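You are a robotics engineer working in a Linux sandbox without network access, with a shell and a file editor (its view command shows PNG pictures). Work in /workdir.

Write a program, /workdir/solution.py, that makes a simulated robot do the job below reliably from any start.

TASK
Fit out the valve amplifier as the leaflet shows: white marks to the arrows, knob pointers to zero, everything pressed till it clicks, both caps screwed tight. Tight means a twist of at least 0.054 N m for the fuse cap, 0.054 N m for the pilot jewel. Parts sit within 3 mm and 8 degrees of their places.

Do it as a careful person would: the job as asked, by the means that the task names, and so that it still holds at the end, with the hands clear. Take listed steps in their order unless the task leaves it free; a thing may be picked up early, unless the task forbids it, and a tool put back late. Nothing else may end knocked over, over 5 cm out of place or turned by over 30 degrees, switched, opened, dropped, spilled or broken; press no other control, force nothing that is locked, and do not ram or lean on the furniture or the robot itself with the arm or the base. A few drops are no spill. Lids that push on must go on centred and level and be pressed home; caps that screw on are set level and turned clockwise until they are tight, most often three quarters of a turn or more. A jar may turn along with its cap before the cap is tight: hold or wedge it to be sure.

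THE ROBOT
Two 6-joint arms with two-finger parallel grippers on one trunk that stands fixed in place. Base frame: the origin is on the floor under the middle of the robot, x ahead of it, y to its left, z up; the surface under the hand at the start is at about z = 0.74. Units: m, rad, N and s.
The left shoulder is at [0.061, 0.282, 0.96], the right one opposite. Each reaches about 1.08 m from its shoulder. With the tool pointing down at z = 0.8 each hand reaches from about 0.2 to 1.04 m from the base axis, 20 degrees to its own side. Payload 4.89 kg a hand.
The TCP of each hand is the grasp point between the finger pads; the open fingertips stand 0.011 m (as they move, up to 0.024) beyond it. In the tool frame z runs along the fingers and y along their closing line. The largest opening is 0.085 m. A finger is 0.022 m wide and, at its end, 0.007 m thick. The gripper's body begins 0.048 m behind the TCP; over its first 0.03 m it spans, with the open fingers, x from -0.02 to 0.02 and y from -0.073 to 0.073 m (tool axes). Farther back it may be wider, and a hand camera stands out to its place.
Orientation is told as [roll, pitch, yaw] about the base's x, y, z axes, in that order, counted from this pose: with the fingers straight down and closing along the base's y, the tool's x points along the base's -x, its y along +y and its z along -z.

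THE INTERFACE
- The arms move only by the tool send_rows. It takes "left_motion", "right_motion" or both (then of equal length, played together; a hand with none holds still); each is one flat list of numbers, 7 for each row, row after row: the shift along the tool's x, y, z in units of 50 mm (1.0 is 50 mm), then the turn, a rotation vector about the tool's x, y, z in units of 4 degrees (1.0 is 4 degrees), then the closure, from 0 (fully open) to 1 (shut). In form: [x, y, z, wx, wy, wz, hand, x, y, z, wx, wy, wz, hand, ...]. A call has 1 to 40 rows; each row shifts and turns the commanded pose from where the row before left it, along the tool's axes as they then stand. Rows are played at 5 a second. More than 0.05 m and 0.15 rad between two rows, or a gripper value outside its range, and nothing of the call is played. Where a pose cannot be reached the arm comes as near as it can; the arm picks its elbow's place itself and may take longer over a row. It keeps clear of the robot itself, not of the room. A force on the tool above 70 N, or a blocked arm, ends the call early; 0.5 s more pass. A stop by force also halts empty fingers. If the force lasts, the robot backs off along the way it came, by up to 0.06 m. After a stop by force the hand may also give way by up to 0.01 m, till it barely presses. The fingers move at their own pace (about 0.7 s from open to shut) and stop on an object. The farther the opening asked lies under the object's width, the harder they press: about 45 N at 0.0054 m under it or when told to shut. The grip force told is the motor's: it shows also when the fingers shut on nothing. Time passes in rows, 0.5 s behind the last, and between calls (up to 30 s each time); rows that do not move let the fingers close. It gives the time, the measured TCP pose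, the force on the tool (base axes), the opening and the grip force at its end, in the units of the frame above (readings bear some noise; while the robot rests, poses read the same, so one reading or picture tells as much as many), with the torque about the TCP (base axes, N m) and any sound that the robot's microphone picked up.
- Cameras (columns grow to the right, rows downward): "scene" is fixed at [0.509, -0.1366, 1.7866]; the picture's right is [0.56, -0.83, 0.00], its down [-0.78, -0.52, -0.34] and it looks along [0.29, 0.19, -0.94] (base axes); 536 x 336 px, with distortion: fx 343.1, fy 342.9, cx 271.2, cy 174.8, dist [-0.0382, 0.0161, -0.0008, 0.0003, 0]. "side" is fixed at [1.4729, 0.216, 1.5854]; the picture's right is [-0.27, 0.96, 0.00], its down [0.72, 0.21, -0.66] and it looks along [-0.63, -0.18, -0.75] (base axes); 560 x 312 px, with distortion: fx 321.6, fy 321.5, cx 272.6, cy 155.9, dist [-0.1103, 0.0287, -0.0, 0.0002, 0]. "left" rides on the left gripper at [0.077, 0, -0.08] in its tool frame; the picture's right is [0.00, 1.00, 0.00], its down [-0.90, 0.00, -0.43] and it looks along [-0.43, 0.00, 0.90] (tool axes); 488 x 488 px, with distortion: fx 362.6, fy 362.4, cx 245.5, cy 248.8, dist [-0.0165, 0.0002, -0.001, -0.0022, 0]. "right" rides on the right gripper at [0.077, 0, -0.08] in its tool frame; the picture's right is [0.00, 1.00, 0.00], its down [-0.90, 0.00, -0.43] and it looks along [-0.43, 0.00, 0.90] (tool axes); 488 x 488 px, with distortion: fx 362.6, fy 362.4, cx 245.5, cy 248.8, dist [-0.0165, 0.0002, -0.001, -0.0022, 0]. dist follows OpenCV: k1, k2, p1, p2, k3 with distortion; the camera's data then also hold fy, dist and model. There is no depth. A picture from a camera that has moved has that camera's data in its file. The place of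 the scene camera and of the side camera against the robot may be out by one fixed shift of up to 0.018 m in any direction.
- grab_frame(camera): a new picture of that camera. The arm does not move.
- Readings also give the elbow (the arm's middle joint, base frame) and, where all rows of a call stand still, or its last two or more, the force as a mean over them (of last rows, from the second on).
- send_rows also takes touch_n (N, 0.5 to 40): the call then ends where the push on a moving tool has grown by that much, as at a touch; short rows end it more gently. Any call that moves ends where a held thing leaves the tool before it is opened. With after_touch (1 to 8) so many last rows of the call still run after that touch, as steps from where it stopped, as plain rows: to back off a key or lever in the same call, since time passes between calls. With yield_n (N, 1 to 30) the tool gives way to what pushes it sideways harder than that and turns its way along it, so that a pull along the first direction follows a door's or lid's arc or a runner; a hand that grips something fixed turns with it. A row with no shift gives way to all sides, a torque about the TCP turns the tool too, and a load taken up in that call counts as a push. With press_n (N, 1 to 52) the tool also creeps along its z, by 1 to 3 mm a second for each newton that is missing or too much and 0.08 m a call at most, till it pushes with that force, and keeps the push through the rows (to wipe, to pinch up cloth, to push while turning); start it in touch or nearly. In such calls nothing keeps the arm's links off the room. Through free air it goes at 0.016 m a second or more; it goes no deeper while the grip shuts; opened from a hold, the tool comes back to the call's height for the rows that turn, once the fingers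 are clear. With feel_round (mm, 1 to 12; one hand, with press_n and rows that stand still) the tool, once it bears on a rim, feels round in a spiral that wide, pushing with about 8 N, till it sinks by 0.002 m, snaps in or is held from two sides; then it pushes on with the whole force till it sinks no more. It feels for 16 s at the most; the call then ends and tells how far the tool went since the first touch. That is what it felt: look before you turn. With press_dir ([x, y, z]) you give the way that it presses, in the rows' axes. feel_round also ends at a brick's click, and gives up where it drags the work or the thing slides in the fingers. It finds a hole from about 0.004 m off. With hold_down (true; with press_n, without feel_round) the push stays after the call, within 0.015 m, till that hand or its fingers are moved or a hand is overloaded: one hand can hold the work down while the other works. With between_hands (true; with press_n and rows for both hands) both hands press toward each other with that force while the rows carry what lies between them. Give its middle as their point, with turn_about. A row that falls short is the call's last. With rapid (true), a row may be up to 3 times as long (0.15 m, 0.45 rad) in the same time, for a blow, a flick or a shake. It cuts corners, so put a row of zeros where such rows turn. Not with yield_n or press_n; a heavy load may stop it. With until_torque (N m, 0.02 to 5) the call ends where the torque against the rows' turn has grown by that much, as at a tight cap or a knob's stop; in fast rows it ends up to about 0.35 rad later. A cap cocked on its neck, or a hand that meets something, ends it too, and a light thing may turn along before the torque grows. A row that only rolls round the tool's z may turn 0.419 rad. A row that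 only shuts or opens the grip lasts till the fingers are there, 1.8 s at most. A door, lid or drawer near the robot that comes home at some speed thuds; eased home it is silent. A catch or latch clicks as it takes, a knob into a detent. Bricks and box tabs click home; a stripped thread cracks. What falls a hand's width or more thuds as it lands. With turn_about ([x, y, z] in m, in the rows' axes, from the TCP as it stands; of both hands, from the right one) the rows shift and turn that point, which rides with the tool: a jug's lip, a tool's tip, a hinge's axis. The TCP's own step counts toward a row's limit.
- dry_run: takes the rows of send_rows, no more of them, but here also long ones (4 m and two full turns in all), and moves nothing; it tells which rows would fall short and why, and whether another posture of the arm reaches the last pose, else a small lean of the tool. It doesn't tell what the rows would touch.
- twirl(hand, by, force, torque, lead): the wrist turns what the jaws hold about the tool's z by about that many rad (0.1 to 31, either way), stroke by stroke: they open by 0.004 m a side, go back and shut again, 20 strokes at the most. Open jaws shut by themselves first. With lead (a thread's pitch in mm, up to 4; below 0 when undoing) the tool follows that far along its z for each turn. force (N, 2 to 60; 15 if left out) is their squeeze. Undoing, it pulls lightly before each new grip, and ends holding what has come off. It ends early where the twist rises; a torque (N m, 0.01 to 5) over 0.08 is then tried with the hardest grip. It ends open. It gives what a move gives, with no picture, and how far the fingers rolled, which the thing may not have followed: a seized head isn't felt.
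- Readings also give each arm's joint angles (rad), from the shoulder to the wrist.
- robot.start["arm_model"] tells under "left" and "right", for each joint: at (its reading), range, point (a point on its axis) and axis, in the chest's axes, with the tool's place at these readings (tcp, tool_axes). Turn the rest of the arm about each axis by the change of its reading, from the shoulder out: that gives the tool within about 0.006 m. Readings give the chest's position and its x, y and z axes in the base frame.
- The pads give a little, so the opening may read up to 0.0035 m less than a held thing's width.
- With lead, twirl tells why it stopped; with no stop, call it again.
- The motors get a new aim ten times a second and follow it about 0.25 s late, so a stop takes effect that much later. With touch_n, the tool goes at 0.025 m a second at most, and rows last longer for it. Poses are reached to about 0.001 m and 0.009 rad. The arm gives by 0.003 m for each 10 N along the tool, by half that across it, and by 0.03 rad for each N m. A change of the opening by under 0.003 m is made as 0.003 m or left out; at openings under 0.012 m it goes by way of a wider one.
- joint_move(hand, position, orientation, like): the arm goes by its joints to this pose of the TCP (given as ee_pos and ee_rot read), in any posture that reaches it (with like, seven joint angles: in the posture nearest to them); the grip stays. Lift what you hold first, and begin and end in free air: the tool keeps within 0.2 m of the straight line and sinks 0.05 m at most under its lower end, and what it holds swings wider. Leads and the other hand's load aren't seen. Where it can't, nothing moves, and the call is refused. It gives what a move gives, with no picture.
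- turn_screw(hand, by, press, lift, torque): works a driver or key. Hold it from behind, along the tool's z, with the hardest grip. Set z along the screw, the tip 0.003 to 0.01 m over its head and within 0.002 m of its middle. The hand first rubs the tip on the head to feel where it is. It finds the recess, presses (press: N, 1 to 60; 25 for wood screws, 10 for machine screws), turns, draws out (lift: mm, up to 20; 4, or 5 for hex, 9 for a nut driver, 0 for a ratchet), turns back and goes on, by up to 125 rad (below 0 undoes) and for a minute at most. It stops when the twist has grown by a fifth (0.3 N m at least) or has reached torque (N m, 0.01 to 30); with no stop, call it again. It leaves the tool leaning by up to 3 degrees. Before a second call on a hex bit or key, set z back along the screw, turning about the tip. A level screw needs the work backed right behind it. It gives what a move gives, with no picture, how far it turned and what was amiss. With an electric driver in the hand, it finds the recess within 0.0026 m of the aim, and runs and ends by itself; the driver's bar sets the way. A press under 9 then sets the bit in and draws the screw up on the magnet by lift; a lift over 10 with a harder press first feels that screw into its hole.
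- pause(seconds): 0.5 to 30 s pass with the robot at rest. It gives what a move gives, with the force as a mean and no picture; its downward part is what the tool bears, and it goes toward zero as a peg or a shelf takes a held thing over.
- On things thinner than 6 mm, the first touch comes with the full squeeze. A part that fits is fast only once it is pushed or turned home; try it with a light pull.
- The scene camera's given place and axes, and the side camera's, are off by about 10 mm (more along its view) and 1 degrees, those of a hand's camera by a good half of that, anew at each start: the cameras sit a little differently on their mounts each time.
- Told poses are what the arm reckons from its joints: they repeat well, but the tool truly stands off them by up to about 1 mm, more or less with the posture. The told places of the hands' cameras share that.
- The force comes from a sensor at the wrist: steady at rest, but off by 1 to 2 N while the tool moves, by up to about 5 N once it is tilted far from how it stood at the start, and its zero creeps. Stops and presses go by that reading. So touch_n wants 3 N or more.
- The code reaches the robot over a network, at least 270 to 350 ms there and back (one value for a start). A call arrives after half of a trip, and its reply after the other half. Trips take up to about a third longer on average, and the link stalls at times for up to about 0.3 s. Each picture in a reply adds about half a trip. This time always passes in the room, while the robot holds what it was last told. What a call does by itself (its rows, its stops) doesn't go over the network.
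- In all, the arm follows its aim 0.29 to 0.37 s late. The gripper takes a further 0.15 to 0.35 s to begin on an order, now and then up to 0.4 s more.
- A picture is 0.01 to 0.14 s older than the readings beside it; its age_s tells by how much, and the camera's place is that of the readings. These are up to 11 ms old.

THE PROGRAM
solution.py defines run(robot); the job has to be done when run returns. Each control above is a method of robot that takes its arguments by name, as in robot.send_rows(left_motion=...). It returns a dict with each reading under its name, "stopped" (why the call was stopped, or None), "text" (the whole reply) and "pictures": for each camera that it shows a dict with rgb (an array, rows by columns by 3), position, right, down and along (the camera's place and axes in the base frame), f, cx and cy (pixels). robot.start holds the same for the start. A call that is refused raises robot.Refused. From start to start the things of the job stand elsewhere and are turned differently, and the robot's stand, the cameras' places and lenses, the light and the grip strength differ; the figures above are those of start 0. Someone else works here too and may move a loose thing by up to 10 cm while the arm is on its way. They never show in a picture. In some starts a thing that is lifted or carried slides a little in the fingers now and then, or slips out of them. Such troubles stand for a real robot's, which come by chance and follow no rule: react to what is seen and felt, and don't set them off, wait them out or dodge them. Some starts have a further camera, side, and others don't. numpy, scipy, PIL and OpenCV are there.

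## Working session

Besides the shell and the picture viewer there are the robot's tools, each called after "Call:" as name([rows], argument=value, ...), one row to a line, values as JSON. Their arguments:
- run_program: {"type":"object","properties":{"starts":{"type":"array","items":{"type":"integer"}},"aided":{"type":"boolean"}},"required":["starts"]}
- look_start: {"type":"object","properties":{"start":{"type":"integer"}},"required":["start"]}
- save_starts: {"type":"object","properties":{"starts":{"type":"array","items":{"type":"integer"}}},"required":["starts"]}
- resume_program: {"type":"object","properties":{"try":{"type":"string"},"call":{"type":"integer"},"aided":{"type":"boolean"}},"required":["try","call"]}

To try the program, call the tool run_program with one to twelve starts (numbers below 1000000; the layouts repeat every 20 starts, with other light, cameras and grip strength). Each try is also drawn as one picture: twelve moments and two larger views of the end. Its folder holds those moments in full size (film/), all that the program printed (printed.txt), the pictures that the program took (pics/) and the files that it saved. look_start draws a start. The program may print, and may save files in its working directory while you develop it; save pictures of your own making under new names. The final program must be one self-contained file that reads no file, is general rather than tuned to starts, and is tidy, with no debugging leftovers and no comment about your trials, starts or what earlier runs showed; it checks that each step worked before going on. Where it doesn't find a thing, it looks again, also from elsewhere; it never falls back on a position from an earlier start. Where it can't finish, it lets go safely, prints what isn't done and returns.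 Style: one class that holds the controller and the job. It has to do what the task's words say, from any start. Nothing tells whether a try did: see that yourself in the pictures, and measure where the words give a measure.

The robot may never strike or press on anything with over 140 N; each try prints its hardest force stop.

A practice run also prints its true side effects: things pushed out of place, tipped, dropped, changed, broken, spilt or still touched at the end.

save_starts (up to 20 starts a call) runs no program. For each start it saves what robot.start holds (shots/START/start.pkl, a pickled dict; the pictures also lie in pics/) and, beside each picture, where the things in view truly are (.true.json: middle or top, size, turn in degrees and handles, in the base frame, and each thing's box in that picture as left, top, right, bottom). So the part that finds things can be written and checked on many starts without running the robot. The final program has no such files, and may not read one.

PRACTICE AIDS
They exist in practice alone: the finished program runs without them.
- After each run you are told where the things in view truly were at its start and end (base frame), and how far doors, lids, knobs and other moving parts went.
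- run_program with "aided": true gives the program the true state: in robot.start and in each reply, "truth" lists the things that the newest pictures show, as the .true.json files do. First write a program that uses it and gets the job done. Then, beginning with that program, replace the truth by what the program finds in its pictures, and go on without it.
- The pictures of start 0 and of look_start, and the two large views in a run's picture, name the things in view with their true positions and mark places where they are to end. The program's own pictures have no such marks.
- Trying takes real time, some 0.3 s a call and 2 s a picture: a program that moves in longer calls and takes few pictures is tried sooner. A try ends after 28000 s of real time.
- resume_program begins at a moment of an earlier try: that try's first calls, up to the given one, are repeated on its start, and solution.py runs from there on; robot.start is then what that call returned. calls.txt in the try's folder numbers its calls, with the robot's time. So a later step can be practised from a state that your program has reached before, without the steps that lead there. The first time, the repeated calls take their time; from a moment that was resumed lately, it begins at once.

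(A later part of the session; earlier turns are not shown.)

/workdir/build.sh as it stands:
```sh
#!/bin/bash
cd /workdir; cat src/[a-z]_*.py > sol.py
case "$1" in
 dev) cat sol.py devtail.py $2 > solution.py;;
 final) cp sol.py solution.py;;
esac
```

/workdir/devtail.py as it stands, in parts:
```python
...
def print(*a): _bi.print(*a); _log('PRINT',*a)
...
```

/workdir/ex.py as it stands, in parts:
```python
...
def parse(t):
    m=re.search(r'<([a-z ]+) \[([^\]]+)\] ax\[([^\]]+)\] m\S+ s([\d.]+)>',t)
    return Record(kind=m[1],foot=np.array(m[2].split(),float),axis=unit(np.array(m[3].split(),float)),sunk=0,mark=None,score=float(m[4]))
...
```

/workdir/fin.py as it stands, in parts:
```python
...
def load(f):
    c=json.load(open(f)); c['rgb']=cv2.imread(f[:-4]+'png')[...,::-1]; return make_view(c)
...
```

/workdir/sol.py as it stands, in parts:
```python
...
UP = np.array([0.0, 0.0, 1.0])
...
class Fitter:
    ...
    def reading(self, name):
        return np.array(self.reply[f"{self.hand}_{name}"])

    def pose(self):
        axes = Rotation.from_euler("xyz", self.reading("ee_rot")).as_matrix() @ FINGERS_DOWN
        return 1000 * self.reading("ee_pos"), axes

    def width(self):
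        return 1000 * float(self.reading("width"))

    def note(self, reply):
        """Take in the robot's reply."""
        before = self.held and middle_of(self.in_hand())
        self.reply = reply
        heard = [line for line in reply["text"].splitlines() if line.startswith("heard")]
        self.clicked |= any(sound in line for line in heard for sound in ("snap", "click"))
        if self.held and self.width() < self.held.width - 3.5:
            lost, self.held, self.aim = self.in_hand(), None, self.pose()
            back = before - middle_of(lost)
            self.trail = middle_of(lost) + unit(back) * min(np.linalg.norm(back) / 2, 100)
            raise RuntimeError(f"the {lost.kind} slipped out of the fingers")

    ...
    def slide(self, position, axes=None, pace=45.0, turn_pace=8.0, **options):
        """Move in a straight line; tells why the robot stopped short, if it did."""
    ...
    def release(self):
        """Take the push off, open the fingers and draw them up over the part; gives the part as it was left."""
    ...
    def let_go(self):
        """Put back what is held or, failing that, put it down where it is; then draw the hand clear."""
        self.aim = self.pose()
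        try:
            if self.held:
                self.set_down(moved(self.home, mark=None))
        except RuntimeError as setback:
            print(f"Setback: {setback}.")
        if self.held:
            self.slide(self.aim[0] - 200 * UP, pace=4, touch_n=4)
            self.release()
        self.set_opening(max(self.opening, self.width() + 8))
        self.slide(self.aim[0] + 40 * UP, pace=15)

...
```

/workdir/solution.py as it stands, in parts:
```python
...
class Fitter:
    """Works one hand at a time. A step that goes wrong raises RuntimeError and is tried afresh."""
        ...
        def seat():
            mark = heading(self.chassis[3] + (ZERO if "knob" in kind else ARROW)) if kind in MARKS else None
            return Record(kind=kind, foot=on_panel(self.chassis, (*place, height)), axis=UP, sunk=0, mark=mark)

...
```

View /workdir/v/a.png

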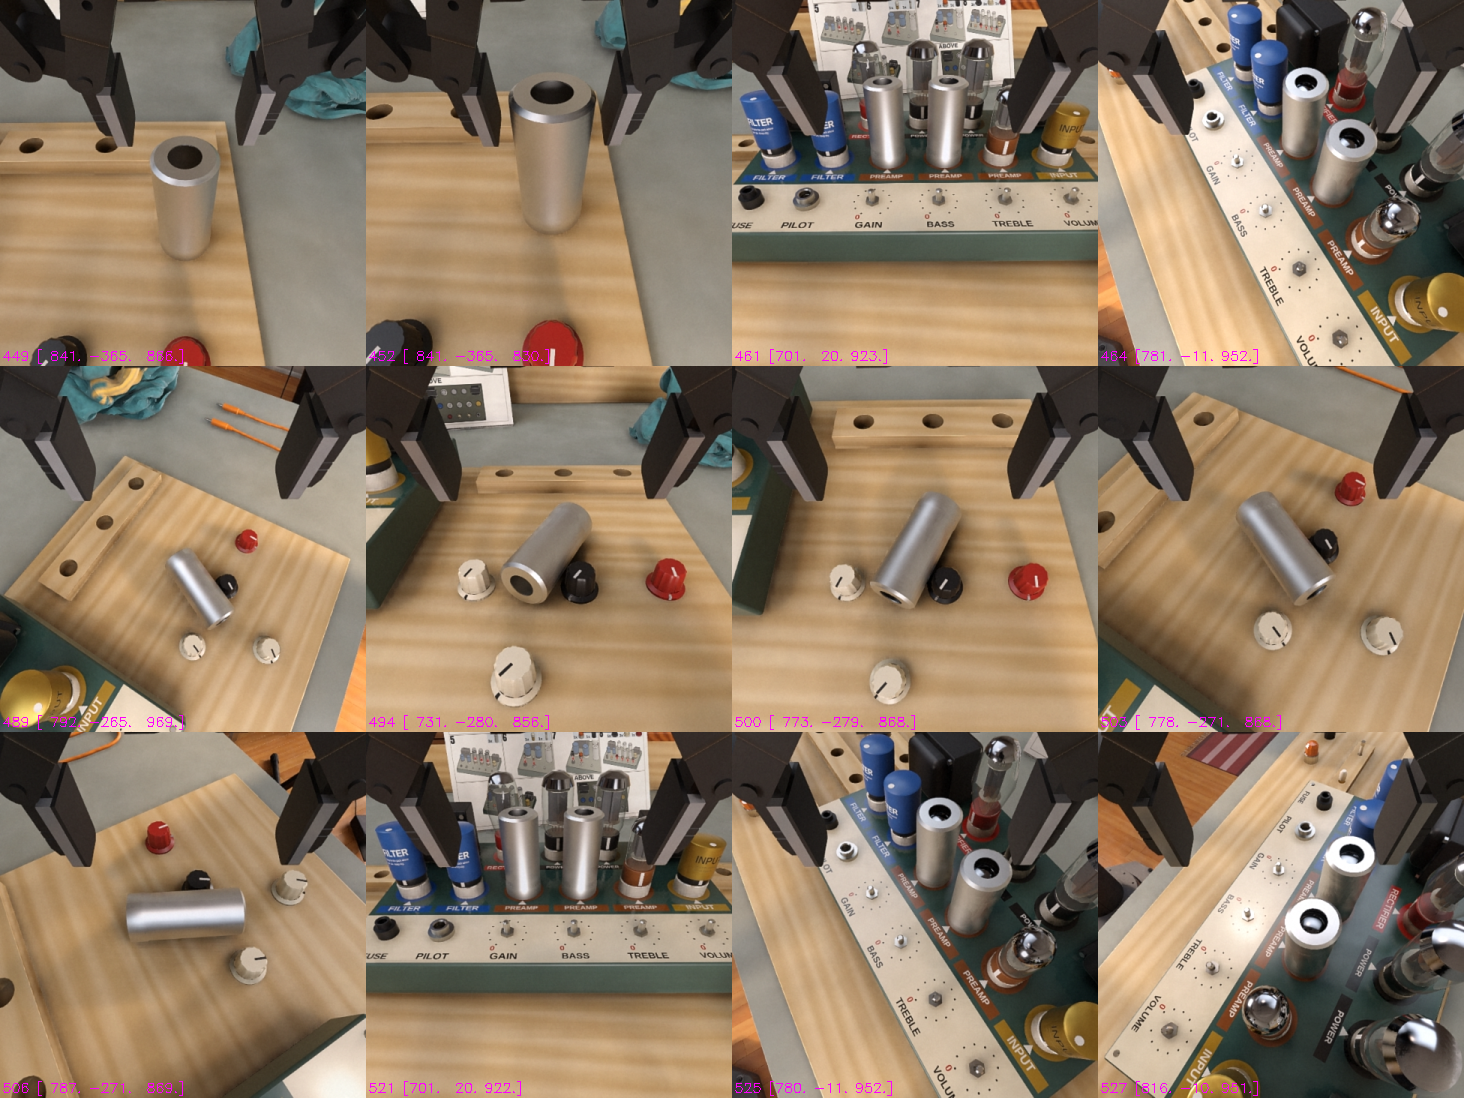

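```bash
cd /workdir && cp solution.py final_v2.py && cat > stop516.py <<'E'
_fo=Fitter.find
_CNT=[0]
def _find(self,seat):
    if len(self.fitted)>=12 or _CNT[0]>=2 and self.trail is not None and seat.kind=='shield' and _SL[0]>=2: raise LookupError('dev stop')
    _CNT[0]+=1
    return _fo(self,seat)
Fitter.find=_find
_SL=[0]; _no=Fitter.note
def _note(self,r):
    try: return _no(self,r)
    except RuntimeError: _SL[0]+=1; raise
Fitter.note=_note
E
./build.sh dev stop516.py; cat lg.sh; cat sl.sh
```

```text
cat runs/$1_start$2/log.txt | grep -v '^STOP' | sed -e 's/gf=[0-9.]*//' -e 's/stopped in row.*got/TOUCH/' -e 's/t=[0-9.]* //' -e 's/  */ /g' | tr -d '\n' | sed -e 's/=====/\n=====/g' -e 's/\(touch\|feel\|press\|over\|turn\|pull\|twirl\) p=/\n \1 p=/g' | cut -c1-${3:-330}
#!/bin/bash
# short log
sed -E 's/stopped in row ([0-9]+) \((left|right) hand\): /STOP\1 /; s/the force on the tool changed by as much as was asked[^]]*/touch/; s/the (left|right) tool went since the first touch/went/; s/it sank and bears again, or is held from two sides/sank/; s/ +/ /g; s/\[ /[/g; s/send_//; s/press_n/pn/; s/feel_round/fr/; s/touch_n/tn/' | grep -v "^ [0-9]* look" | cut -c1-${1:-210}
```

Call:
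run_program(starts=[516], aided=true)

```text
start 516: the program ran to its end; ended at 743 s after 401 calls; force stops 0; side effects: none; picture: runs/031_start516/film.png
truly, at the start (base frame, m): mains fuse middle [0.758, 0.335, 0.765], turned -90.0 degrees; rectifier valve middle [0.925, 0.405, 0.802], turned -75.0 degrees; power valve middle [0.925, 0.265, 0.802], turned -75.0 degrees; power valve middle [0.925, 0.335, 0.802], turned -89.0 degrees; can capacitor middle [0.84, 0.265, 0.787], turned -101.0 degrees; can capacitor middle [0.84, 0.405, 0.787], turned -112.0 degrees; input transformer middle [0.84, 0.335, 0.78], turned -96.0 degrees; preamp valve middle [0.925, -0.225, 0.791], turned -95.0 degrees; preamp valve middle [0.925, -0.295, 0.791], turned -113.0 degrees; preamp valve middle [0.925, -0.365, 0.791], turned -113.0 degrees; valve shield middle [0.84, -0.225, 0.791], turned -90.0 degrees; valve shield middle [0.84, -0.295, 0.791], turned -90.0 degrees; valve shield middle [0.84, -0.365, 0.791], turned -90.0 degrees; pilot bulb middle [0.758, 0.265, 0.763], turned -90.0 degrees; fuse cap middle [0.69, 0.37, 0.762], turned -90.0 degrees; pilot jewel middle [0.69, 0.3, 0.764], turned -90.0 degrees
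truly, at the end (base frame, m): rectifier valve middle [0.918, 0.075, 0.848], turned -90.0 degrees; power valve middle [0.917, -0.05, 0.848], turned -89.0 degrees; power valve middle [0.917, 0.012, 0.848], turned -89.0 degrees; can capacitor middle [0.838, 0.11, 0.834], turned -89.0 degrees; can capacitor middle [0.837, 0.17, 0.833], turned -90.0 degrees; input transformer middle [0.838, -0.13, 0.827], turned -88.0 degrees; preamp valve middle [0.838, 0.05, 0.837], turned -90.0 degrees; preamp valve middle [0.838, -0.01, 0.837], turned -89.0 degrees; preamp valve middle [0.837, -0.07, 0.837], turned -90.0 degrees; valve shield middle [0.837, 0.05, 0.84], turned -90.0 degrees; valve shield middle [0.837, -0.01, 0.84], turned -90.0 degrees; valve shield middle [0.837, -0.07, 0.84], turned -90.0 degrees; pilot bulb middle [0.758, 0.265, 0.763], turned -90.0 degrees; fuse cap middle [0.69, 0.37, 0.762], turned -90.0 degrees; pilot jewel middle [0.69, 0.3, 0.764], turned -90.0 degrees; red pointer knob middle [0.76, -0.365, 0.759], turned -65.0 degrees
Stopped: dev stop. Not fitted: bulb, fuse, jewel, fuse cap, red knob, cream knob, cream knob, black knob
```

```bash
cd /workdir && cat > solution.py <<'E'
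def run(robot):
    print(robot.start["text"])
    robot.grab_frame(camera="right")
    robot.grab_frame(camera="scene")
E
```

```text
(no output)
```

Call:
resume_program(try="runs/030_start516", call=468, aided=true)

```text
start 516: the program ran to its end; ended at 918 s after 2 calls; force stops 0; side effects: va shield2 is still touched; picture: runs/032_start516/film.png
truly, at the start (base frame, m): mains fuse middle [0.758, 0.335, 0.765], turned -90.0 degrees; rectifier valve middle [0.925, 0.405, 0.802], turned -75.0 degrees; power valve middle [0.925, 0.265, 0.802], turned -75.0 degrees; power valve middle [0.925, 0.335, 0.802], turned -89.0 degrees; can capacitor middle [0.84, 0.265, 0.787], turned -101.0 degrees; can capacitor middle [0.84, 0.405, 0.787], turned -112.0 degrees; input transformer middle [0.84, 0.335, 0.78], turned -96.0 degrees; preamp valve middle [0.925, -0.225, 0.791], turned -95.0 degrees; preamp valve middle [0.925, -0.295, 0.791], turned -113.0 degrees; preamp valve middle [0.925, -0.365, 0.791], turned -113.0 degrees; valve shield middle [0.84, -0.225, 0.791], turned -90.0 degrees; valve shield middle [0.84, -0.295, 0.791], turned -90.0 degrees; valve shield middle [0.84, -0.365, 0.791], turned -90.0 degrees; pilot bulb middle [0.758, 0.265, 0.763], turned -90.0 degrees; fuse cap middle [0.69, 0.37, 0.762], turned -90.0 degrees; pilot jewel middle [0.69, 0.3, 0.764], turned -90.0 degrees
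truly, at the end (base frame, m): mains fuse middle [0.758, 0.335, 0.765], turned -90.0 degrees; rectifier valve middle [0.916, 0.075, 0.848], turned -91.0 degrees; power valve middle [0.916, -0.05, 0.849], turned -90.0 degrees; power valve middle [0.916, 0.012, 0.848], turned -88.0 degrees; can capacitor middle [0.836, 0.11, 0.834], turned -90.0 degrees; can capacitor middle [0.839, 0.17, 0.834], turned -90.0 degrees; input transformer middle [0.837, -0.13, 0.827], turned -89.0 degrees; preamp valve middle [0.837, 0.05, 0.837], turned -91.0 degrees; preamp valve middle [0.836, -0.01, 0.837], turned -89.0 degrees; preamp valve middle [0.836, -0.07, 0.837], turned -91.0 degrees; valve shield middle [0.837, 0.05, 0.84], turned -90.0 degrees; valve shield middle [0.837, -0.01, 0.84], turned -90.0 degrees; valve shield middle [0.744, -0.282, 0.782], turned -65.0 degrees; pilot bulb middle [0.758, 0.265, 0.763], turned -90.0 degrees; fuse cap middle [0.69, 0.37, 0.762], turned -90.0 degrees; pilot jewel middle [0.69, 0.3, 0.764], turned -90.0 degrees
clock: 916.4
left_ee_pos: [0.6008, 0.3998, 1.0199]
left_ee_rot: [0.004, 0.005, -0.004]
left_wrist_force: [0.4, 0.3, 1.2]
left_torque: [-0.1, 0.06, 0.04]
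left_width: 0.0429
left_finger_force: 0.0
left_joint angles: [-0.211, 0.122, 0.0, 1.758, 1.876, 1.574, -0.215]
left_elbow: [0.1119, 0.4239, 1.382]
right_ee_pos: [0.7548, -0.2849, 0.8204]
right_ee_rot: [-0.108, -0.728, -0.398]
right_wrist_force: [0.9, -0.9, -0.2]
right_torque: [0.06, 0.12, -0.04]
right_width: 0.0339
right_finger_force: 10.7
right_joint angles: [0.154, 0.745, 0.0, 1.82, 3.164, 2.025, 0.449]
right_elbow: [0.3442, -0.369, 1.2721]
right joints allow a turn about the tool's z of: [2.618, -3.491]
chest position: [0.0, -0.0001, 0.9599]
chest axes: [[1.0, 0.0, -0.0001], [0.0, 1.0, 0.0], [0.0001, 0.0, 1.0]]
```

```bash
cd /workdir && ls runs/032_start516/pics; python - <<'E'
import cv2,glob,numpy as np
ims=[cv2.imread(f) for f in sorted(glob.glob('runs/032_start516/pics/*.png'))]
ims=[i[::-1,::-1] if i.shape[0]==i.shape[1] else i for i in ims][-2:]
ims=[cv2.resize(i,None,fx=600/i.shape[0],fy=600/i.shape[0]) for i in ims]
cv2.imwrite('v/a.png',np.hstack(ims))
E
grep -h "w=" runs/031_start516/log.txt | head -0; sed -n '/^FIT shield/,$p' runs/031_start516/log.txt | ./sl.sh 200 | head -40
```

```text
517_right.json
517_right.png
518_scene.json
518_scene.png
FIT shield (0, 30) 0
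TAKE <shield [840.4 -225.3 748.2] ax[0. 0. 100.] m- s0.48> 
 325 t=611 r 1 p=[837.7 -70.7 907.4] r=[0.1 -12.3 3.1] F=[-0.2 -0.4 -1.4] Tz=0.01 w=50.7 
 326 t=612 r 1 p=[837.6 -71. 922.6] r=[0.1 -12.3 3.1] F=[-0.5 -0.8 -1.8] Tz=0.0 w=50.7 
 327 t=615 r 4 p=[840.5 -224.3 922.2] r=[0. -15. -0.1] F=[-0.9 -0.2 -1.2] Tz=0.01 w=50.7 
 328 t=616 r 1 p=[841.5 -225.1 922.3] r=[0. -15. -0.1] F=[-0.7 0.1 -1.2] Tz=-0.01 w=50.7 
 329 t=618 r 2 p=[839.6 -226.2 867.5] r=[0. -14.9 0.4] F=[-0.4 0.1 -1.1] Tz=-0.01 w=50.7 
 330 t=619 r 1 p=[840.5 -225.2 866.5] r=[0. -14.9 -0.1] F=[-0.4 0.3 -1. ] Tz=-0.01 w=50.7 
CHECKED <shield [840.5 -225.2 748.2] ax[0. 0. 100.] m- s0.51> TRUE valve shi d[-0.5 0.2 -0.3] mark -180.0 tilt 0
 332 t=621 r 1 p=[840.5 -225.2 866.4] r=[0. -14.9 -0.1] F=[-0.2 0.3 -1.1] Tz=0.0 w=50.7 
 333 t=623 r 4 {'tn': 6} p=[840.2 -225.4 828.9] r=[0. -14.9 -0.1] F=[-0.9 0.4 -0.7] Tz=-0.02 w=50.7 
CHECKED <shield [840.8 -225.3 748.1] ax[0. 0. 100.] m- s0.50> TRUE valve shi d[-0.8 0.3 -0.2] mark -180.0 tilt 0
 335 t=626 r 1 p=[840.3 -225.4 829.3] r=[0. -14.9 -0.1] F=[-1. 0.4 -0.4] Tz=-0.02 w=36.3 
 336 t=628 r 2 p=[840.1 -225.3 854.6] r=[0. -14.9 -0.1] F=[0. 0.1 -1.7] Tz=-0.02 w=36.3 
HOVER <shield [837.5 49.7 797.5] ax[0. 0. 100.] m- s0.00>
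 337 t=630 r 3 p=[839.9 -225.6 978.9] r=[0. -14.8 -0.1] F=[0.6 -0.4 -0.9] Tz=-0.01 w=36.3 
 338 t=631 r 1 p=[841.4 -225.3 980. ] r=[0. -14.9 -0.1] F=[0.3 -0.3 -1.1] Tz=-0.01 w=36.3 
 339 t=633 r 7 p=[837.7 49.2 980. ] r=[-0.2 -15.2 -0.1] F=[-0.1 -0.6 -1.2] Tz=0.01 w=36.3 
 340 t=634 r 1 p=[837.9 49.8 965.5] r=[-0.1 -15.3 0. ] F=[-0.7 -0.4 -1.3] Tz=0.01 w=36.3 
 341 t=635 r 1 p=[837.2 50.1 964.3] r=[0.2 -14.8 -0.1] F=[-0.8 -0.4 -1.7] Tz=0.02 w=36.3 
INSPECT <shield [837.2 50.2 883.1] ax[0.2 -0.3 100. ] m- s0.57> tool [20.8 -0.2 78.5] TRUE valve shi d[-0.3 -0. -0.2] mark -180.0 tilt 0
 343 t=637 r 1 p=[837.2 50.1 964.4] r=[0.2 -14.8 -0.1] F=[-0.6 -0.2 -1.6] Tz=0.01 w=36.3 
 344 t=645 r 36 {'tn': 3} p=[837.7 50.2 879. ] r=[0.1 -14.8 -0.1] F=[-1. -0.4 -0.6] Tz=-0.01 w=36.3 ['STOP36 touch]
 345 t=648 r 8 {'pn': 22} p=[837.4 49.6 878. ] r=[0.1 -14.9 -0.3] F=[-8.4 -4.1 21.7] Tz=-0.07 w=36.3 ['heard: snap']
RELEASE
 346 t=649 r 4 {'pn': 1} p=[837.5 49.6 878. ] r=[0.1 -14.8 -0.3] F=[-6. -2.5 1. ] Tz=-0.04 w=36.3 
 347 t=651 r 1 p=[837.5 49.5 877.9] r=[0.2 -14.8 -0.2] F=[-0.9 -0.4 -0.6] Tz=0.03 w=44.4 
 348 t=653 r 3 p=[838.3 50.4 913.8] r=[0.2 -14.8 -0.2] F=[-0.7 0.2 -1.3] Tz=-0.02 w=44.4 
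 349 t=654 r 1 p=[838.2 49. 914.8] r=[0.2 -14.8 -0.2] F=[0. -0.4 -1.1] Tz=0.0 w=44.4 
CONFIRM <shield [837.5 49.7 797.5] ax[0. 0. 100.] m- s0.00>
CONFIRMED <shield [837.1 49.6 797.4] ax[0.3 -0.3 100. ] m- s0.51> [-0.4 -0.2 -0.1] TRUE valve shi d[-0.3 0.6 -0.5] mark -180.0 tilt 0
FIT shield (0, -30) 0
TAKE <shield [840.2 -295.4 748. ] ax[0. 0. 100.] m- s0.43> 
 351 t=656 r 1 p=[838.2 49. 914.8] r=[0.2 -14.8 -0.2] F=[0. -0.5 -1.3] Tz=0.01 w=50.4 
 352 t=658 r 1 p=[837.7 49.2 930. ] r=[0.2 -14.8 -0.2] F=[0.2 0.5 -1.9] Tz=-0.04 w=50.4 
 353 t=660 r 8 p=[840.9 -296. 930.6] r=[0.3 -14.9 -0.2] F=[0.8 0.2 -0.8] Tz=-0.02 w=50.4 
 354 t=661 r 1 p=[839.8 -295.3 929.3] r=[-0.1 -15.2 0.4] F=[-0.1 0. -0.7] Tz=-0.01 w=50.4 
 355 t=663 r 2 p=[840.4 -295. 866.6] r=[-0.1 -15.2 0.4] F=[-1.1 -0.4 -0.7] Tz=0.01 w=50.4 
CHECKED <shield [840.7 -295.1 748. ] ax[0. 0. 100.] m- s0.50> TRUE valve shi d[-0.7 0.1 -0.1] mark -180.0 tilt 0
 357 t=664 r 1 p=[840.4 -295.1 866.3] r=[-0.1 -15.2 0.4] F=[-0.8 -0.7 -1.3] Tz=0.03 w=50.4 
```

View /workdir/v/a.png

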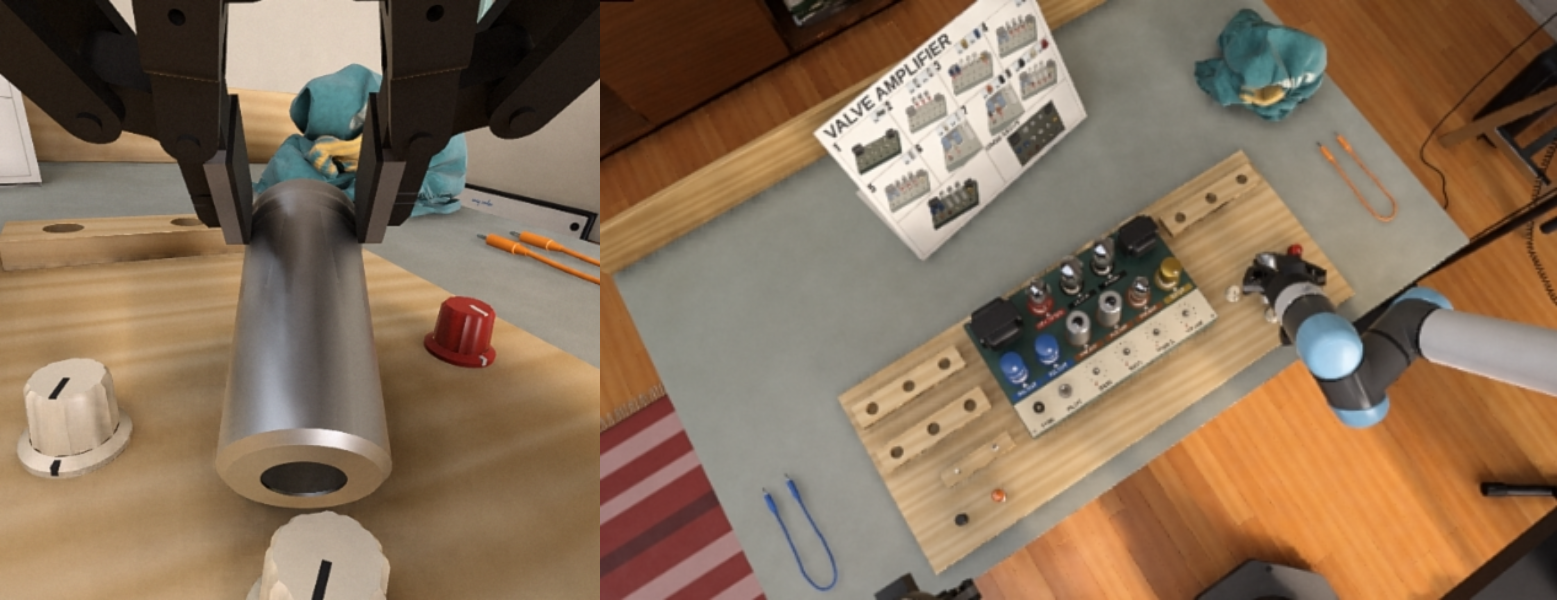

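Call:
resume_program(try="runs/030_start516", call=467, aided=true)

```text
start 516: the program ran to its end; ended at 916 s after 2 calls; force stops 0; side effects: va shield2 is still touched; picture: runs/033_start516/film.png
truly, at the start (base frame, m): mains fuse middle [0.758, 0.335, 0.765], turned -90.0 degrees; rectifier valve middle [0.925, 0.405, 0.802], turned -75.0 degrees; power valve middle [0.925, 0.265, 0.802], turned -75.0 degrees; power valve middle [0.925, 0.335, 0.802], turned -89.0 degrees; can capacitor middle [0.84, 0.265, 0.787], turned -101.0 degrees; can capacitor middle [0.84, 0.405, 0.787], turned -112.0 degrees; input transformer middle [0.84, 0.335, 0.78], turned -96.0 degrees; preamp valve middle [0.925, -0.225, 0.791], turned -95.0 degrees; preamp valve middle [0.925, -0.295, 0.791], turned -113.0 degrees; preamp valve middle [0.925, -0.365, 0.791], turned -113.0 degrees; valve shield middle [0.84, -0.225, 0.791], turned -90.0 degrees; valve shield middle [0.84, -0.295, 0.791], turned -90.0 degrees; valve shield middle [0.84, -0.365, 0.791], turned -90.0 degrees; pilot bulb middle [0.758, 0.265, 0.763], turned -90.0 degrees; fuse cap middle [0.69, 0.37, 0.762], turned -90.0 degrees; pilot jewel middle [0.69, 0.3, 0.764], turned -90.0 degrees
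truly, at the end (base frame, m): mains fuse middle [0.758, 0.335, 0.765], turned -90.0 degrees; rectifier valve middle [0.916, 0.075, 0.848], turned -91.0 degrees; power valve middle [0.916, -0.05, 0.849], turned -90.0 degrees; power valve middle [0.916, 0.012, 0.848], turned -88.0 degrees; can capacitor middle [0.836, 0.11, 0.834], turned -90.0 degrees; can capacitor middle [0.839, 0.17, 0.834], turned -90.0 degrees; input transformer middle [0.837, -0.13, 0.827], turned -89.0 degrees; preamp valve middle [0.837, 0.05, 0.837], turned -91.0 degrees; preamp valve middle [0.836, -0.01, 0.837], turned -89.0 degrees; preamp valve middle [0.836, -0.07, 0.837], turned -91.0 degrees; valve shield middle [0.837, 0.05, 0.84], turned -90.0 degrees; valve shield middle [0.837, -0.01, 0.84], turned -90.0 degrees; valve shield middle [0.781, -0.279, 0.793], turned 113.0 degrees; pilot bulb middle [0.758, 0.265, 0.763], turned -90.0 degrees; fuse cap middle [0.69, 0.37, 0.762], turned -90.0 degrees; pilot jewel middle [0.69, 0.3, 0.764], turned -90.0 degrees
clock: 915.1
left_ee_pos: [0.6007, 0.3998, 1.02]
left_ee_rot: [0.004, 0.005, -0.004]
left_wrist_force: [0.5, 0.6, 1.2]
left_torque: [-0.14, 0.08, 0.04]
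left_width: 0.0429
left_finger_force: 0.0
left_joint angles: [-0.211, 0.122, 0.0, 1.758, 1.876, 1.574, -0.215]
left_elbow: [0.1119, 0.4239, 1.382]
right_ee_pos: [0.7947, -0.2846, 0.8059]
right_ee_rot: [-0.108, -0.728, -0.398]
right_wrist_force: [1.4, -1.2, -0.7]
right_torque: [0.1, 0.13, -0.01]
right_width: 0.0369
right_finger_force: 43.3
right_joint angles: [0.143, 0.826, 0.0, 1.695, 3.126, 2.019, 0.442]
right_elbow: [0.3682, -0.368, 1.2481]
right joints allow a turn about the tool's z of: [2.618, -3.491]
chest position: [0.0, -0.0001, 0.9599]
chest axes: [[1.0, 0.0, -0.0001], [0.0, 1.0, 0.0], [0.0001, 0.0, 1.0]]
```

```bash
cd /workdir && python - <<'E'
import cv2,glob,numpy as np,pickle
ims=[cv2.imread(f) for f in sorted(glob.glob('runs/033_start516/pics/*right.png'))]
ims=[i[::-1,::-1] if i.shape[0]==i.shape[1] else i for i in ims][-2:]
ims=[cv2.resize(i,None,fx=600/i.shape[0],fy=600/i.shape[0]) for i in ims]
cv2.imwrite('v/a.png',np.hstack(ims))
f=open('runs/031_start516/rec.pkl','rb'); pickle.load(f); n=0; out=[]
try:
    while 1:
        name,k,r=pickle.load(f); n+=1
        if name=='send_rows' and 320<n<400: out.append(f"{n}:{r['right_width']*1000:.1f}/{r['right_finger_force']}")
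except EOFError: print(*out)
E
```

```text
321:28.5/43.6 322:36.9/0.1 323:36.9/0.1 325:50.7/0.1 326:50.7/0.0 327:50.7/0.1 328:50.7/0.1 329:50.7/0.0 330:50.7/0.0 332:50.7/0.0 333:50.7/0.1 335:36.3/43.7 336:36.3/43.6 337:36.3/43.9 338:36.3/44.4 339:36.3/43.5 340:36.3/43.9 341:36.3/43.9 343:36.3/44.1 344:36.3/43.5 345:36.3/43.2 346:36.3/43.4 347:44.4/0.0 348:44.4/0.0 349:44.4/0.0 351:50.4/0.0 352:50.4/0.0 353:50.4/0.1 354:50.4/0.1 355:50.4/0.0 357:50.4/0.1 358:50.4/0.0 360:36.3/43.4 361:36.3/43.2 362:36.3/43.4 363:36.3/43.2 364:36.3/43.4 365:36.3/43.3 366:36.3/42.8 368:36.3/42.9 369:36.3/43.3 370:36.3/43.7 371:36.3/43.1 372:44.4/0.0 373:44.4/0.1 374:44.4/0.1 376:50.4/0.0 377:50.4/0.1 378:50.4/0.0 379:50.4/0.1 380:50.4/0.0 382:50.4/0.0 383:50.4/0.1 385:36.3/43.9 386:36.3/43.8 387:36.3/43.8 388:36.3/43.9 389:36.3/43.6 391:36.3/43.8 392:36.3/44.4 393:36.3/43.5 394:36.3/43.5 395:36.3/44.4 396:44.4/0.0 397:44.4/0.1 399:52.5/0.0
```

View /workdir/v/a.png

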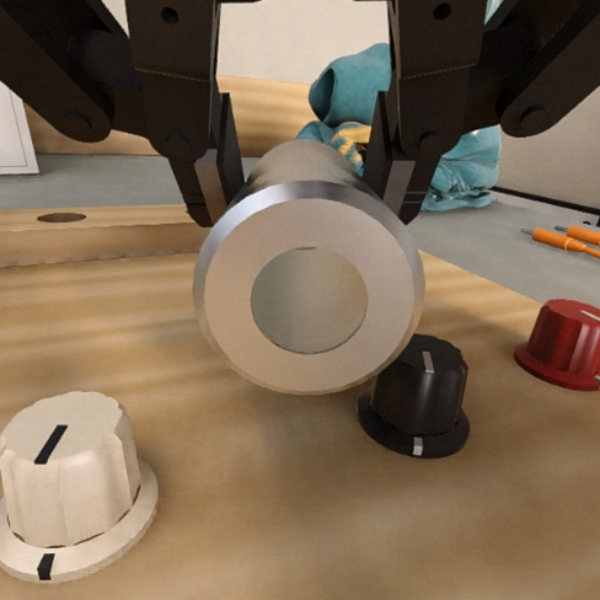

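```bash
cd /workdir && ls -d runs/*/rec.pkl | wc -l; cat > ff2.py <<'E'
import pickle,glob,sys,numpy as np
for p in sorted(glob.glob('runs/*/rec.pkl')):
    f=open(p,'rb'); hold={}; fs=[]; ev=[]; n=0
    try:
        pickle.load(f)
        while 1:
            name,k,r=pickle.load(f); n+=1
            for h in ('left','right'):
                if name=='twirl' and k['hand']==h: hold.pop(h,None)
                if name!='send_rows' or h+'_motion' not in k: continue
                c=k[h+'_motion'][-1]; w=r[h+'_width']*1000; F=r[h+'_finger_force']
                if c<0.999: hold.pop(h,None); continue
                if h not in hold: hold[h]=(w,F); fs.append(F); continue
                w0,F0=hold[h]
                if w0>3 and (w<w0-1.5 or F<0.8*F0):
                    ev.append(f"{n}:{w0:.1f}/{F0:.0f}->{w:.1f}/{F:.0f}{'S' if r['stopped'] else ''}"); hold[h]=(w,F)
    except (EOFError,pickle.UnpicklingError): pass
    if fs: print(p[5:-8],f"n={len(fs)} F {min(fs):.0f}-{max(fs):.0f}",*ev[:8])
E
python ff2.py | cut -c1-200 | tail -70
```

```text
34
021_start200 n=22 F 34-36
021_start201 n=22 F 36-38 497:18.3/37->18.3/28
021_start202 n=25 F 36-37 214:34.3/37->0.0/28S 267:33.9/37->33.9/0 268:33.9/0->0.0/30S
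021_start203 n=24 F 37-38 235:34.3/38->22.9/0S
021_start204 n=22 F 28-30
021_start205 n=22 F 32-33
021_start206 n=22 F 36-38
021_start207 n=22 F 34-36
023_start0 n=28 F 33-45
023_start10 n=37 F 20-37
023_start11 n=31 F 27-38
023_start12 n=34 F 32-43 689:6.4/41->0.0/32S 740:6.0/41->6.0/0 741:6.0/0->0.0/32S
023_start20 n=30 F 20-34
023_start4 n=32 F 25-34 342:36.7/34->23.1/2S
023_start5 n=10 F 18-33 160:41.6/33->24.7/2S
023_start8 n=31 F 29-40
024_start0 n=38 F 24-45
024_start10 n=33 F 21-38
024_start11 n=34 F 22-38
024_start12 n=31 F 34-43 312:27.6/43->27.6/1 739:18.4/43->18.4/9 842:21.6/43->21.6/10
024_start20 n=34 F 19-34
024_start4 n=19 F 20-34
024_start5 n=36 F 20-33 1116:21.6/33->0.0/25S
024_start8 n=32 F 29-40
027_start312 n=23 F 35-36 570:21.5/35->0.0/29S
027_start405 n=23 F 30-32 571:21.8/32->0.0/23S
027_start406 n=22 F 33-35
028_start1 n=8 F 31-40
028_start2 n=8 F 23-30
028_start3 n=8 F 32-40
028_start6 n=8 F 25-33
028_start7 n=8 F 29-39
028_start9 n=6 F 28-36
031_start516 n=12 F 43-44
```

```bash
cd /workdir && cat > ff3.py <<'E'
import pickle,sys
for p,ns in (('021_start201',[497]),('021_start202',[267]),('021_start203',[235]),('023_start12',[740]),('023_start4',[342]),('023_start5',[160]),('024_start12',[312,739,842])):
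    f=open(f'runs/{p}/rec.pkl','rb'); pickle.load(f); R=[None]
    try:
        while 1: R.append(pickle.load(f))
    except EOFError: pass
    for n in ns:
        h='left' if 'left_motion' in R[n][1] else 'right'
        print(p,n,*[f"[{i} t{R[i][2]['clock']-R[n][2]['clock']:.1f} z{R[i][2][h+'_ee_pos'][2]*1000:.0f} c{R[i][1].get(h+'_motion',[9])[-1]:.2f} w{R[i][2][h+'_width']*1000:.1f} F{R[i][2][h+'_finger_force']:.0f}{' S' if R[i][2]['stopped'] else ''}]" if R[i][0]=='send_rows' else '[look]' for i in range(n-1,n+4)])
        if R[n][2]['stopped']: print('     ',R[n][2]['stopped'])
E
python ff3.py
```

```text
021_start201 497 [496 t-1.4 z779 c1.00 w18.3 F37] [497 t0.0 z804 c1.00 w18.3 F28] [498 t2.1 z864 c1.00 w18.3 F37] [499 t3.3 z865 c1.00 w18.3 F37] [500 t4.4 z865 c1.00 w18.3 F37]
021_start202 267 [266 t-1.6 z811 c1.00 w33.9 F37] [267 t0.0 z825 c1.00 w33.9 F0] [268 t0.9 z825 c1.00 w0.0 F30 S] [269 t2.9 z825 c0.91 w8.0 F0] [270 t4.5 z865 c0.91 w8.0 F0]
021_start203 235 [234 t-1.7 z846 c1.00 w34.3 F37] [235 t0.0 z903 c1.00 w22.9 F0 S] [236 t1.8 z903 c0.64 w30.7 F0] [237 t3.4 z943 c0.64 w30.7 F0] [238 t6.5 z922 c0.64 w30.7 F0]
      stopped in row 2 (left hand): the held thing left the tool; the commanded pose is now the measured one
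023_start12 740 [739 t-1.3 z801 c1.00 w6.0 F41] [740 t0.0 z816 c1.00 w6.0 F0] [741 t0.9 z818 c1.00 w0.0 F32 S] [742 t2.4 z818 c0.91 w8.0 F0] [743 t4.0 z858 c0.91 w8.0 F0]
023_start4 342 [341 t-3.0 z966 c1.00 w36.7 F34] [342 t0.0 z939 c1.00 w23.1 F2 S] [343 t1.8 z939 c0.63 w30.8 F0] [344 t3.4 z980 c0.63 w30.8 F0] [345 t5.2 z924 c0.63 w30.8 F0]
      stopped in row 12 (right hand): the held thing left the tool; the commanded pose is now the measured one
023_start5 160 [159 t-1.9 z856 c1.00 w41.6 F32] [160 t0.0 z973 c1.00 w24.7 F2 S] [161 t1.8 z973 c0.62 w32.8 F0] [162 t3.5 z1013 c0.62 w32.8 F0] [163 t6.7 z924 c0.62 w32.8 F0]
      stopped in row 3 (left hand): the held thing left the tool; the commanded pose is now the measured one
024_start12 312 [311 t-1.4 z824 c1.00 w27.6 F43] [312 t0.0 z849 c1.00 w27.6 F1] [313 t1.7 z950 c1.00 w27.6 F43] [314 t2.9 z951 c1.00 w27.6 F43] [315 t5.3 z950 c1.00 w27.6 F43]
024_start12 739 [738 t-1.4 z779 c1.00 w18.4 F43] [739 t0.0 z804 c1.00 w18.4 F9] [740 t1.1 z805 c1.00 w18.4 F43] [741 t3.6 z853 c0.70 w25.2 F0] [742 t5.2 z853 c1.00 w0.0 F34]
024_start12 842 [841 t-1.4 z806 c1.00 w21.6 F43] [842 t0.0 z865 c1.00 w21.6 F10] [843 t3.9 z866 c1.00 w21.6 F43] [844 t5.9 z864 c1.00 w21.6 F43] [845 t7.1 z851 c1.00 w21.6 F43]
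```

```bash
cd /workdir && python - <<'E'
import re
p='src/e_main.py'; import glob
for p in glob.glob('src/[a-z]_*.py'):
    s=open(p).read(); t=s
    t=t.replace("if self.held and self.width() < self.held.width - 3.5:","if self.held and self.width() < self.held.width - 2:")
    t=t.replace('''        """Put back what is held or, failing that, put it down where it is; then draw the hand clear."""''','''        """Put back what is held or, if that fails or it is slipping, lower it where it is; then draw the hand clear."""''')
    t=t.replace('''        if self.held:
            self.slide(self.aim[0] - 200 * UP, pace=4, touch_n=4)
            self.release()
''','''        if self.held or self.width() > 3 and self.reading("finger_force") > 5:
            self.slide(self.aim[0] - 200 * UP, pace=4, touch_n=4)
        if self.held:
            self.release()
''')
    if t!=s: open(p,'w').write(t); print('changed',p)
E
./build.sh; diff sol.py final_v2.py; awk 'length>120' sol.py
cat sol.py > solution.py; cat >> solution.py <<'E'

def run(robot):
    f=Fitter.__new__(Fitter); f.robot=robot; f.reply=robot.start; f.hand='right'; f.clicked=False; f.opening=0; f.aim=f.pose()
    f.held=Record(kind='shield',foot=np.zeros(3),axis=UP,mark=None,width=36.9,sunk=-99)
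    play=f.play
    def p(rows,**k):
        r=play(rows,**k); print(len(rows),k,f.pose()[0].round(),f.width(),f.reading('finger_force'),f.reading('wrist_force'),r); return r
    f.play=p
    try: f.note(robot.start)
    except RuntimeError as e: print(e)
    f.let_go(); robot.pause(seconds=3); robot.grab_frame(camera='right')
E
```

```text
changed src/e_main.py
752c752
<         if self.held and self.width() < self.held.width - 2:
---
>         if self.held and self.width() < self.held.width - 3.5:
1444c1444
<         """Put back what is held or, if that fails or it is slipping, lower it where it is; then draw the hand clear."""
---
>         """Put back what is held or, failing that, put it down where it is; then draw the hand clear."""
1451,1452d1450
<         if self.held or self.width() > 3 and self.reading("finger_force") > 5:
<             self.slide(self.aim[0] - 200 * UP, pace=4, touch_n=4)
1453a1452
>             self.slide(self.aim[0] - 200 * UP, pace=4, touch_n=4)
```

Call:
resume_program(try="runs/030_start516", call=468, aided=false)

```text
start 516: the program ran to its end; ended at 925 s after 5 calls; force stops 0; side effects: none; picture: runs/034_start516/film.png
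truly, at the start (base frame, m): mains fuse middle [0.758, 0.335, 0.765], turned -90.0 degrees; rectifier valve middle [0.925, 0.405, 0.802], turned -75.0 degrees; power valve middle [0.925, 0.265, 0.802], turned -75.0 degrees; power valve middle [0.925, 0.335, 0.802], turned -89.0 degrees; can capacitor middle [0.84, 0.265, 0.787], turned -101.0 degrees; can capacitor middle [0.84, 0.405, 0.787], turned -112.0 degrees; input transformer middle [0.84, 0.335, 0.78], turned -96.0 degrees; preamp valve middle [0.925, -0.225, 0.791], turned -95.0 degrees; preamp valve middle [0.925, -0.295, 0.791], turned -113.0 degrees; preamp valve middle [0.925, -0.365, 0.791], turned -113.0 degrees; valve shield middle [0.84, -0.225, 0.791], turned -90.0 degrees; valve shield middle [0.84, -0.295, 0.791], turned -90.0 degrees; valve shield middle [0.84, -0.365, 0.791], turned -90.0 degrees; pilot bulb middle [0.758, 0.265, 0.763], turned -90.0 degrees; fuse cap middle [0.69, 0.37, 0.762], turned -90.0 degrees; pilot jewel middle [0.69, 0.3, 0.764], turned -90.0 degrees
truly, at the end (base frame, m): mains fuse middle [0.758, 0.335, 0.765], turned -90.0 degrees; rectifier valve middle [0.916, 0.075, 0.848], turned -91.0 degrees; power valve middle [0.916, -0.05, 0.849], turned -90.0 degrees; power valve middle [0.916, 0.012, 0.848], turned -88.0 degrees; can capacitor middle [0.836, 0.11, 0.834], turned -90.0 degrees; can capacitor middle [0.839, 0.17, 0.834], turned -90.0 degrees; input transformer middle [0.837, -0.13, 0.827], turned -89.0 degrees; preamp valve middle [0.837, 0.05, 0.837], turned -91.0 degrees; preamp valve middle [0.836, -0.01, 0.837], turned -89.0 degrees; preamp valve middle [0.836, -0.07, 0.837], turned -91.0 degrees; valve shield middle [0.837, 0.05, 0.84],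 turned -90.0 degrees; valve shield middle [0.837, -0.01, 0.84], turned -90.0 degrees; valve shield middle [0.766, -0.254, 0.767], turned -112.0 degrees; pilot bulb middle [0.758, 0.265, 0.763], turned -90.0 degrees; fuse cap middle [0.69, 0.37, 0.762], turned -90.0 degrees; pilot jewel middle [0.69, 0.3, 0.764], turned -90.0 degrees
the shield slipped out of the fingers
40 {'touch_n': 4} [ 754. -284.  821.] 32.7 42.6 [ 1.3 -0.4  0.1] stopped in row 2 (right hand): the force on the tool changed by as much as was asked; the commanded pose now lies on the row's line, as far along as the tool got
1 {} [ 755. -284.  821.] 41.099999999999994 0.1 [ 1.4 -0.7 -0.2] None
3 {} [ 754. -285.  861.] 41.099999999999994 0.0 [ 0.9  0.  -0.3] None
```

```bash
cd /workdir && ./build.sh final && cp solution.py final_v3.py && python -c "import ast;ast.parse(open('solution.py').read())" && tail -5 solution.py
```

```text
                print(f"The hand could not be drawn clear: {reason}.")


def run(robot):
    Fitter(robot).work()
```

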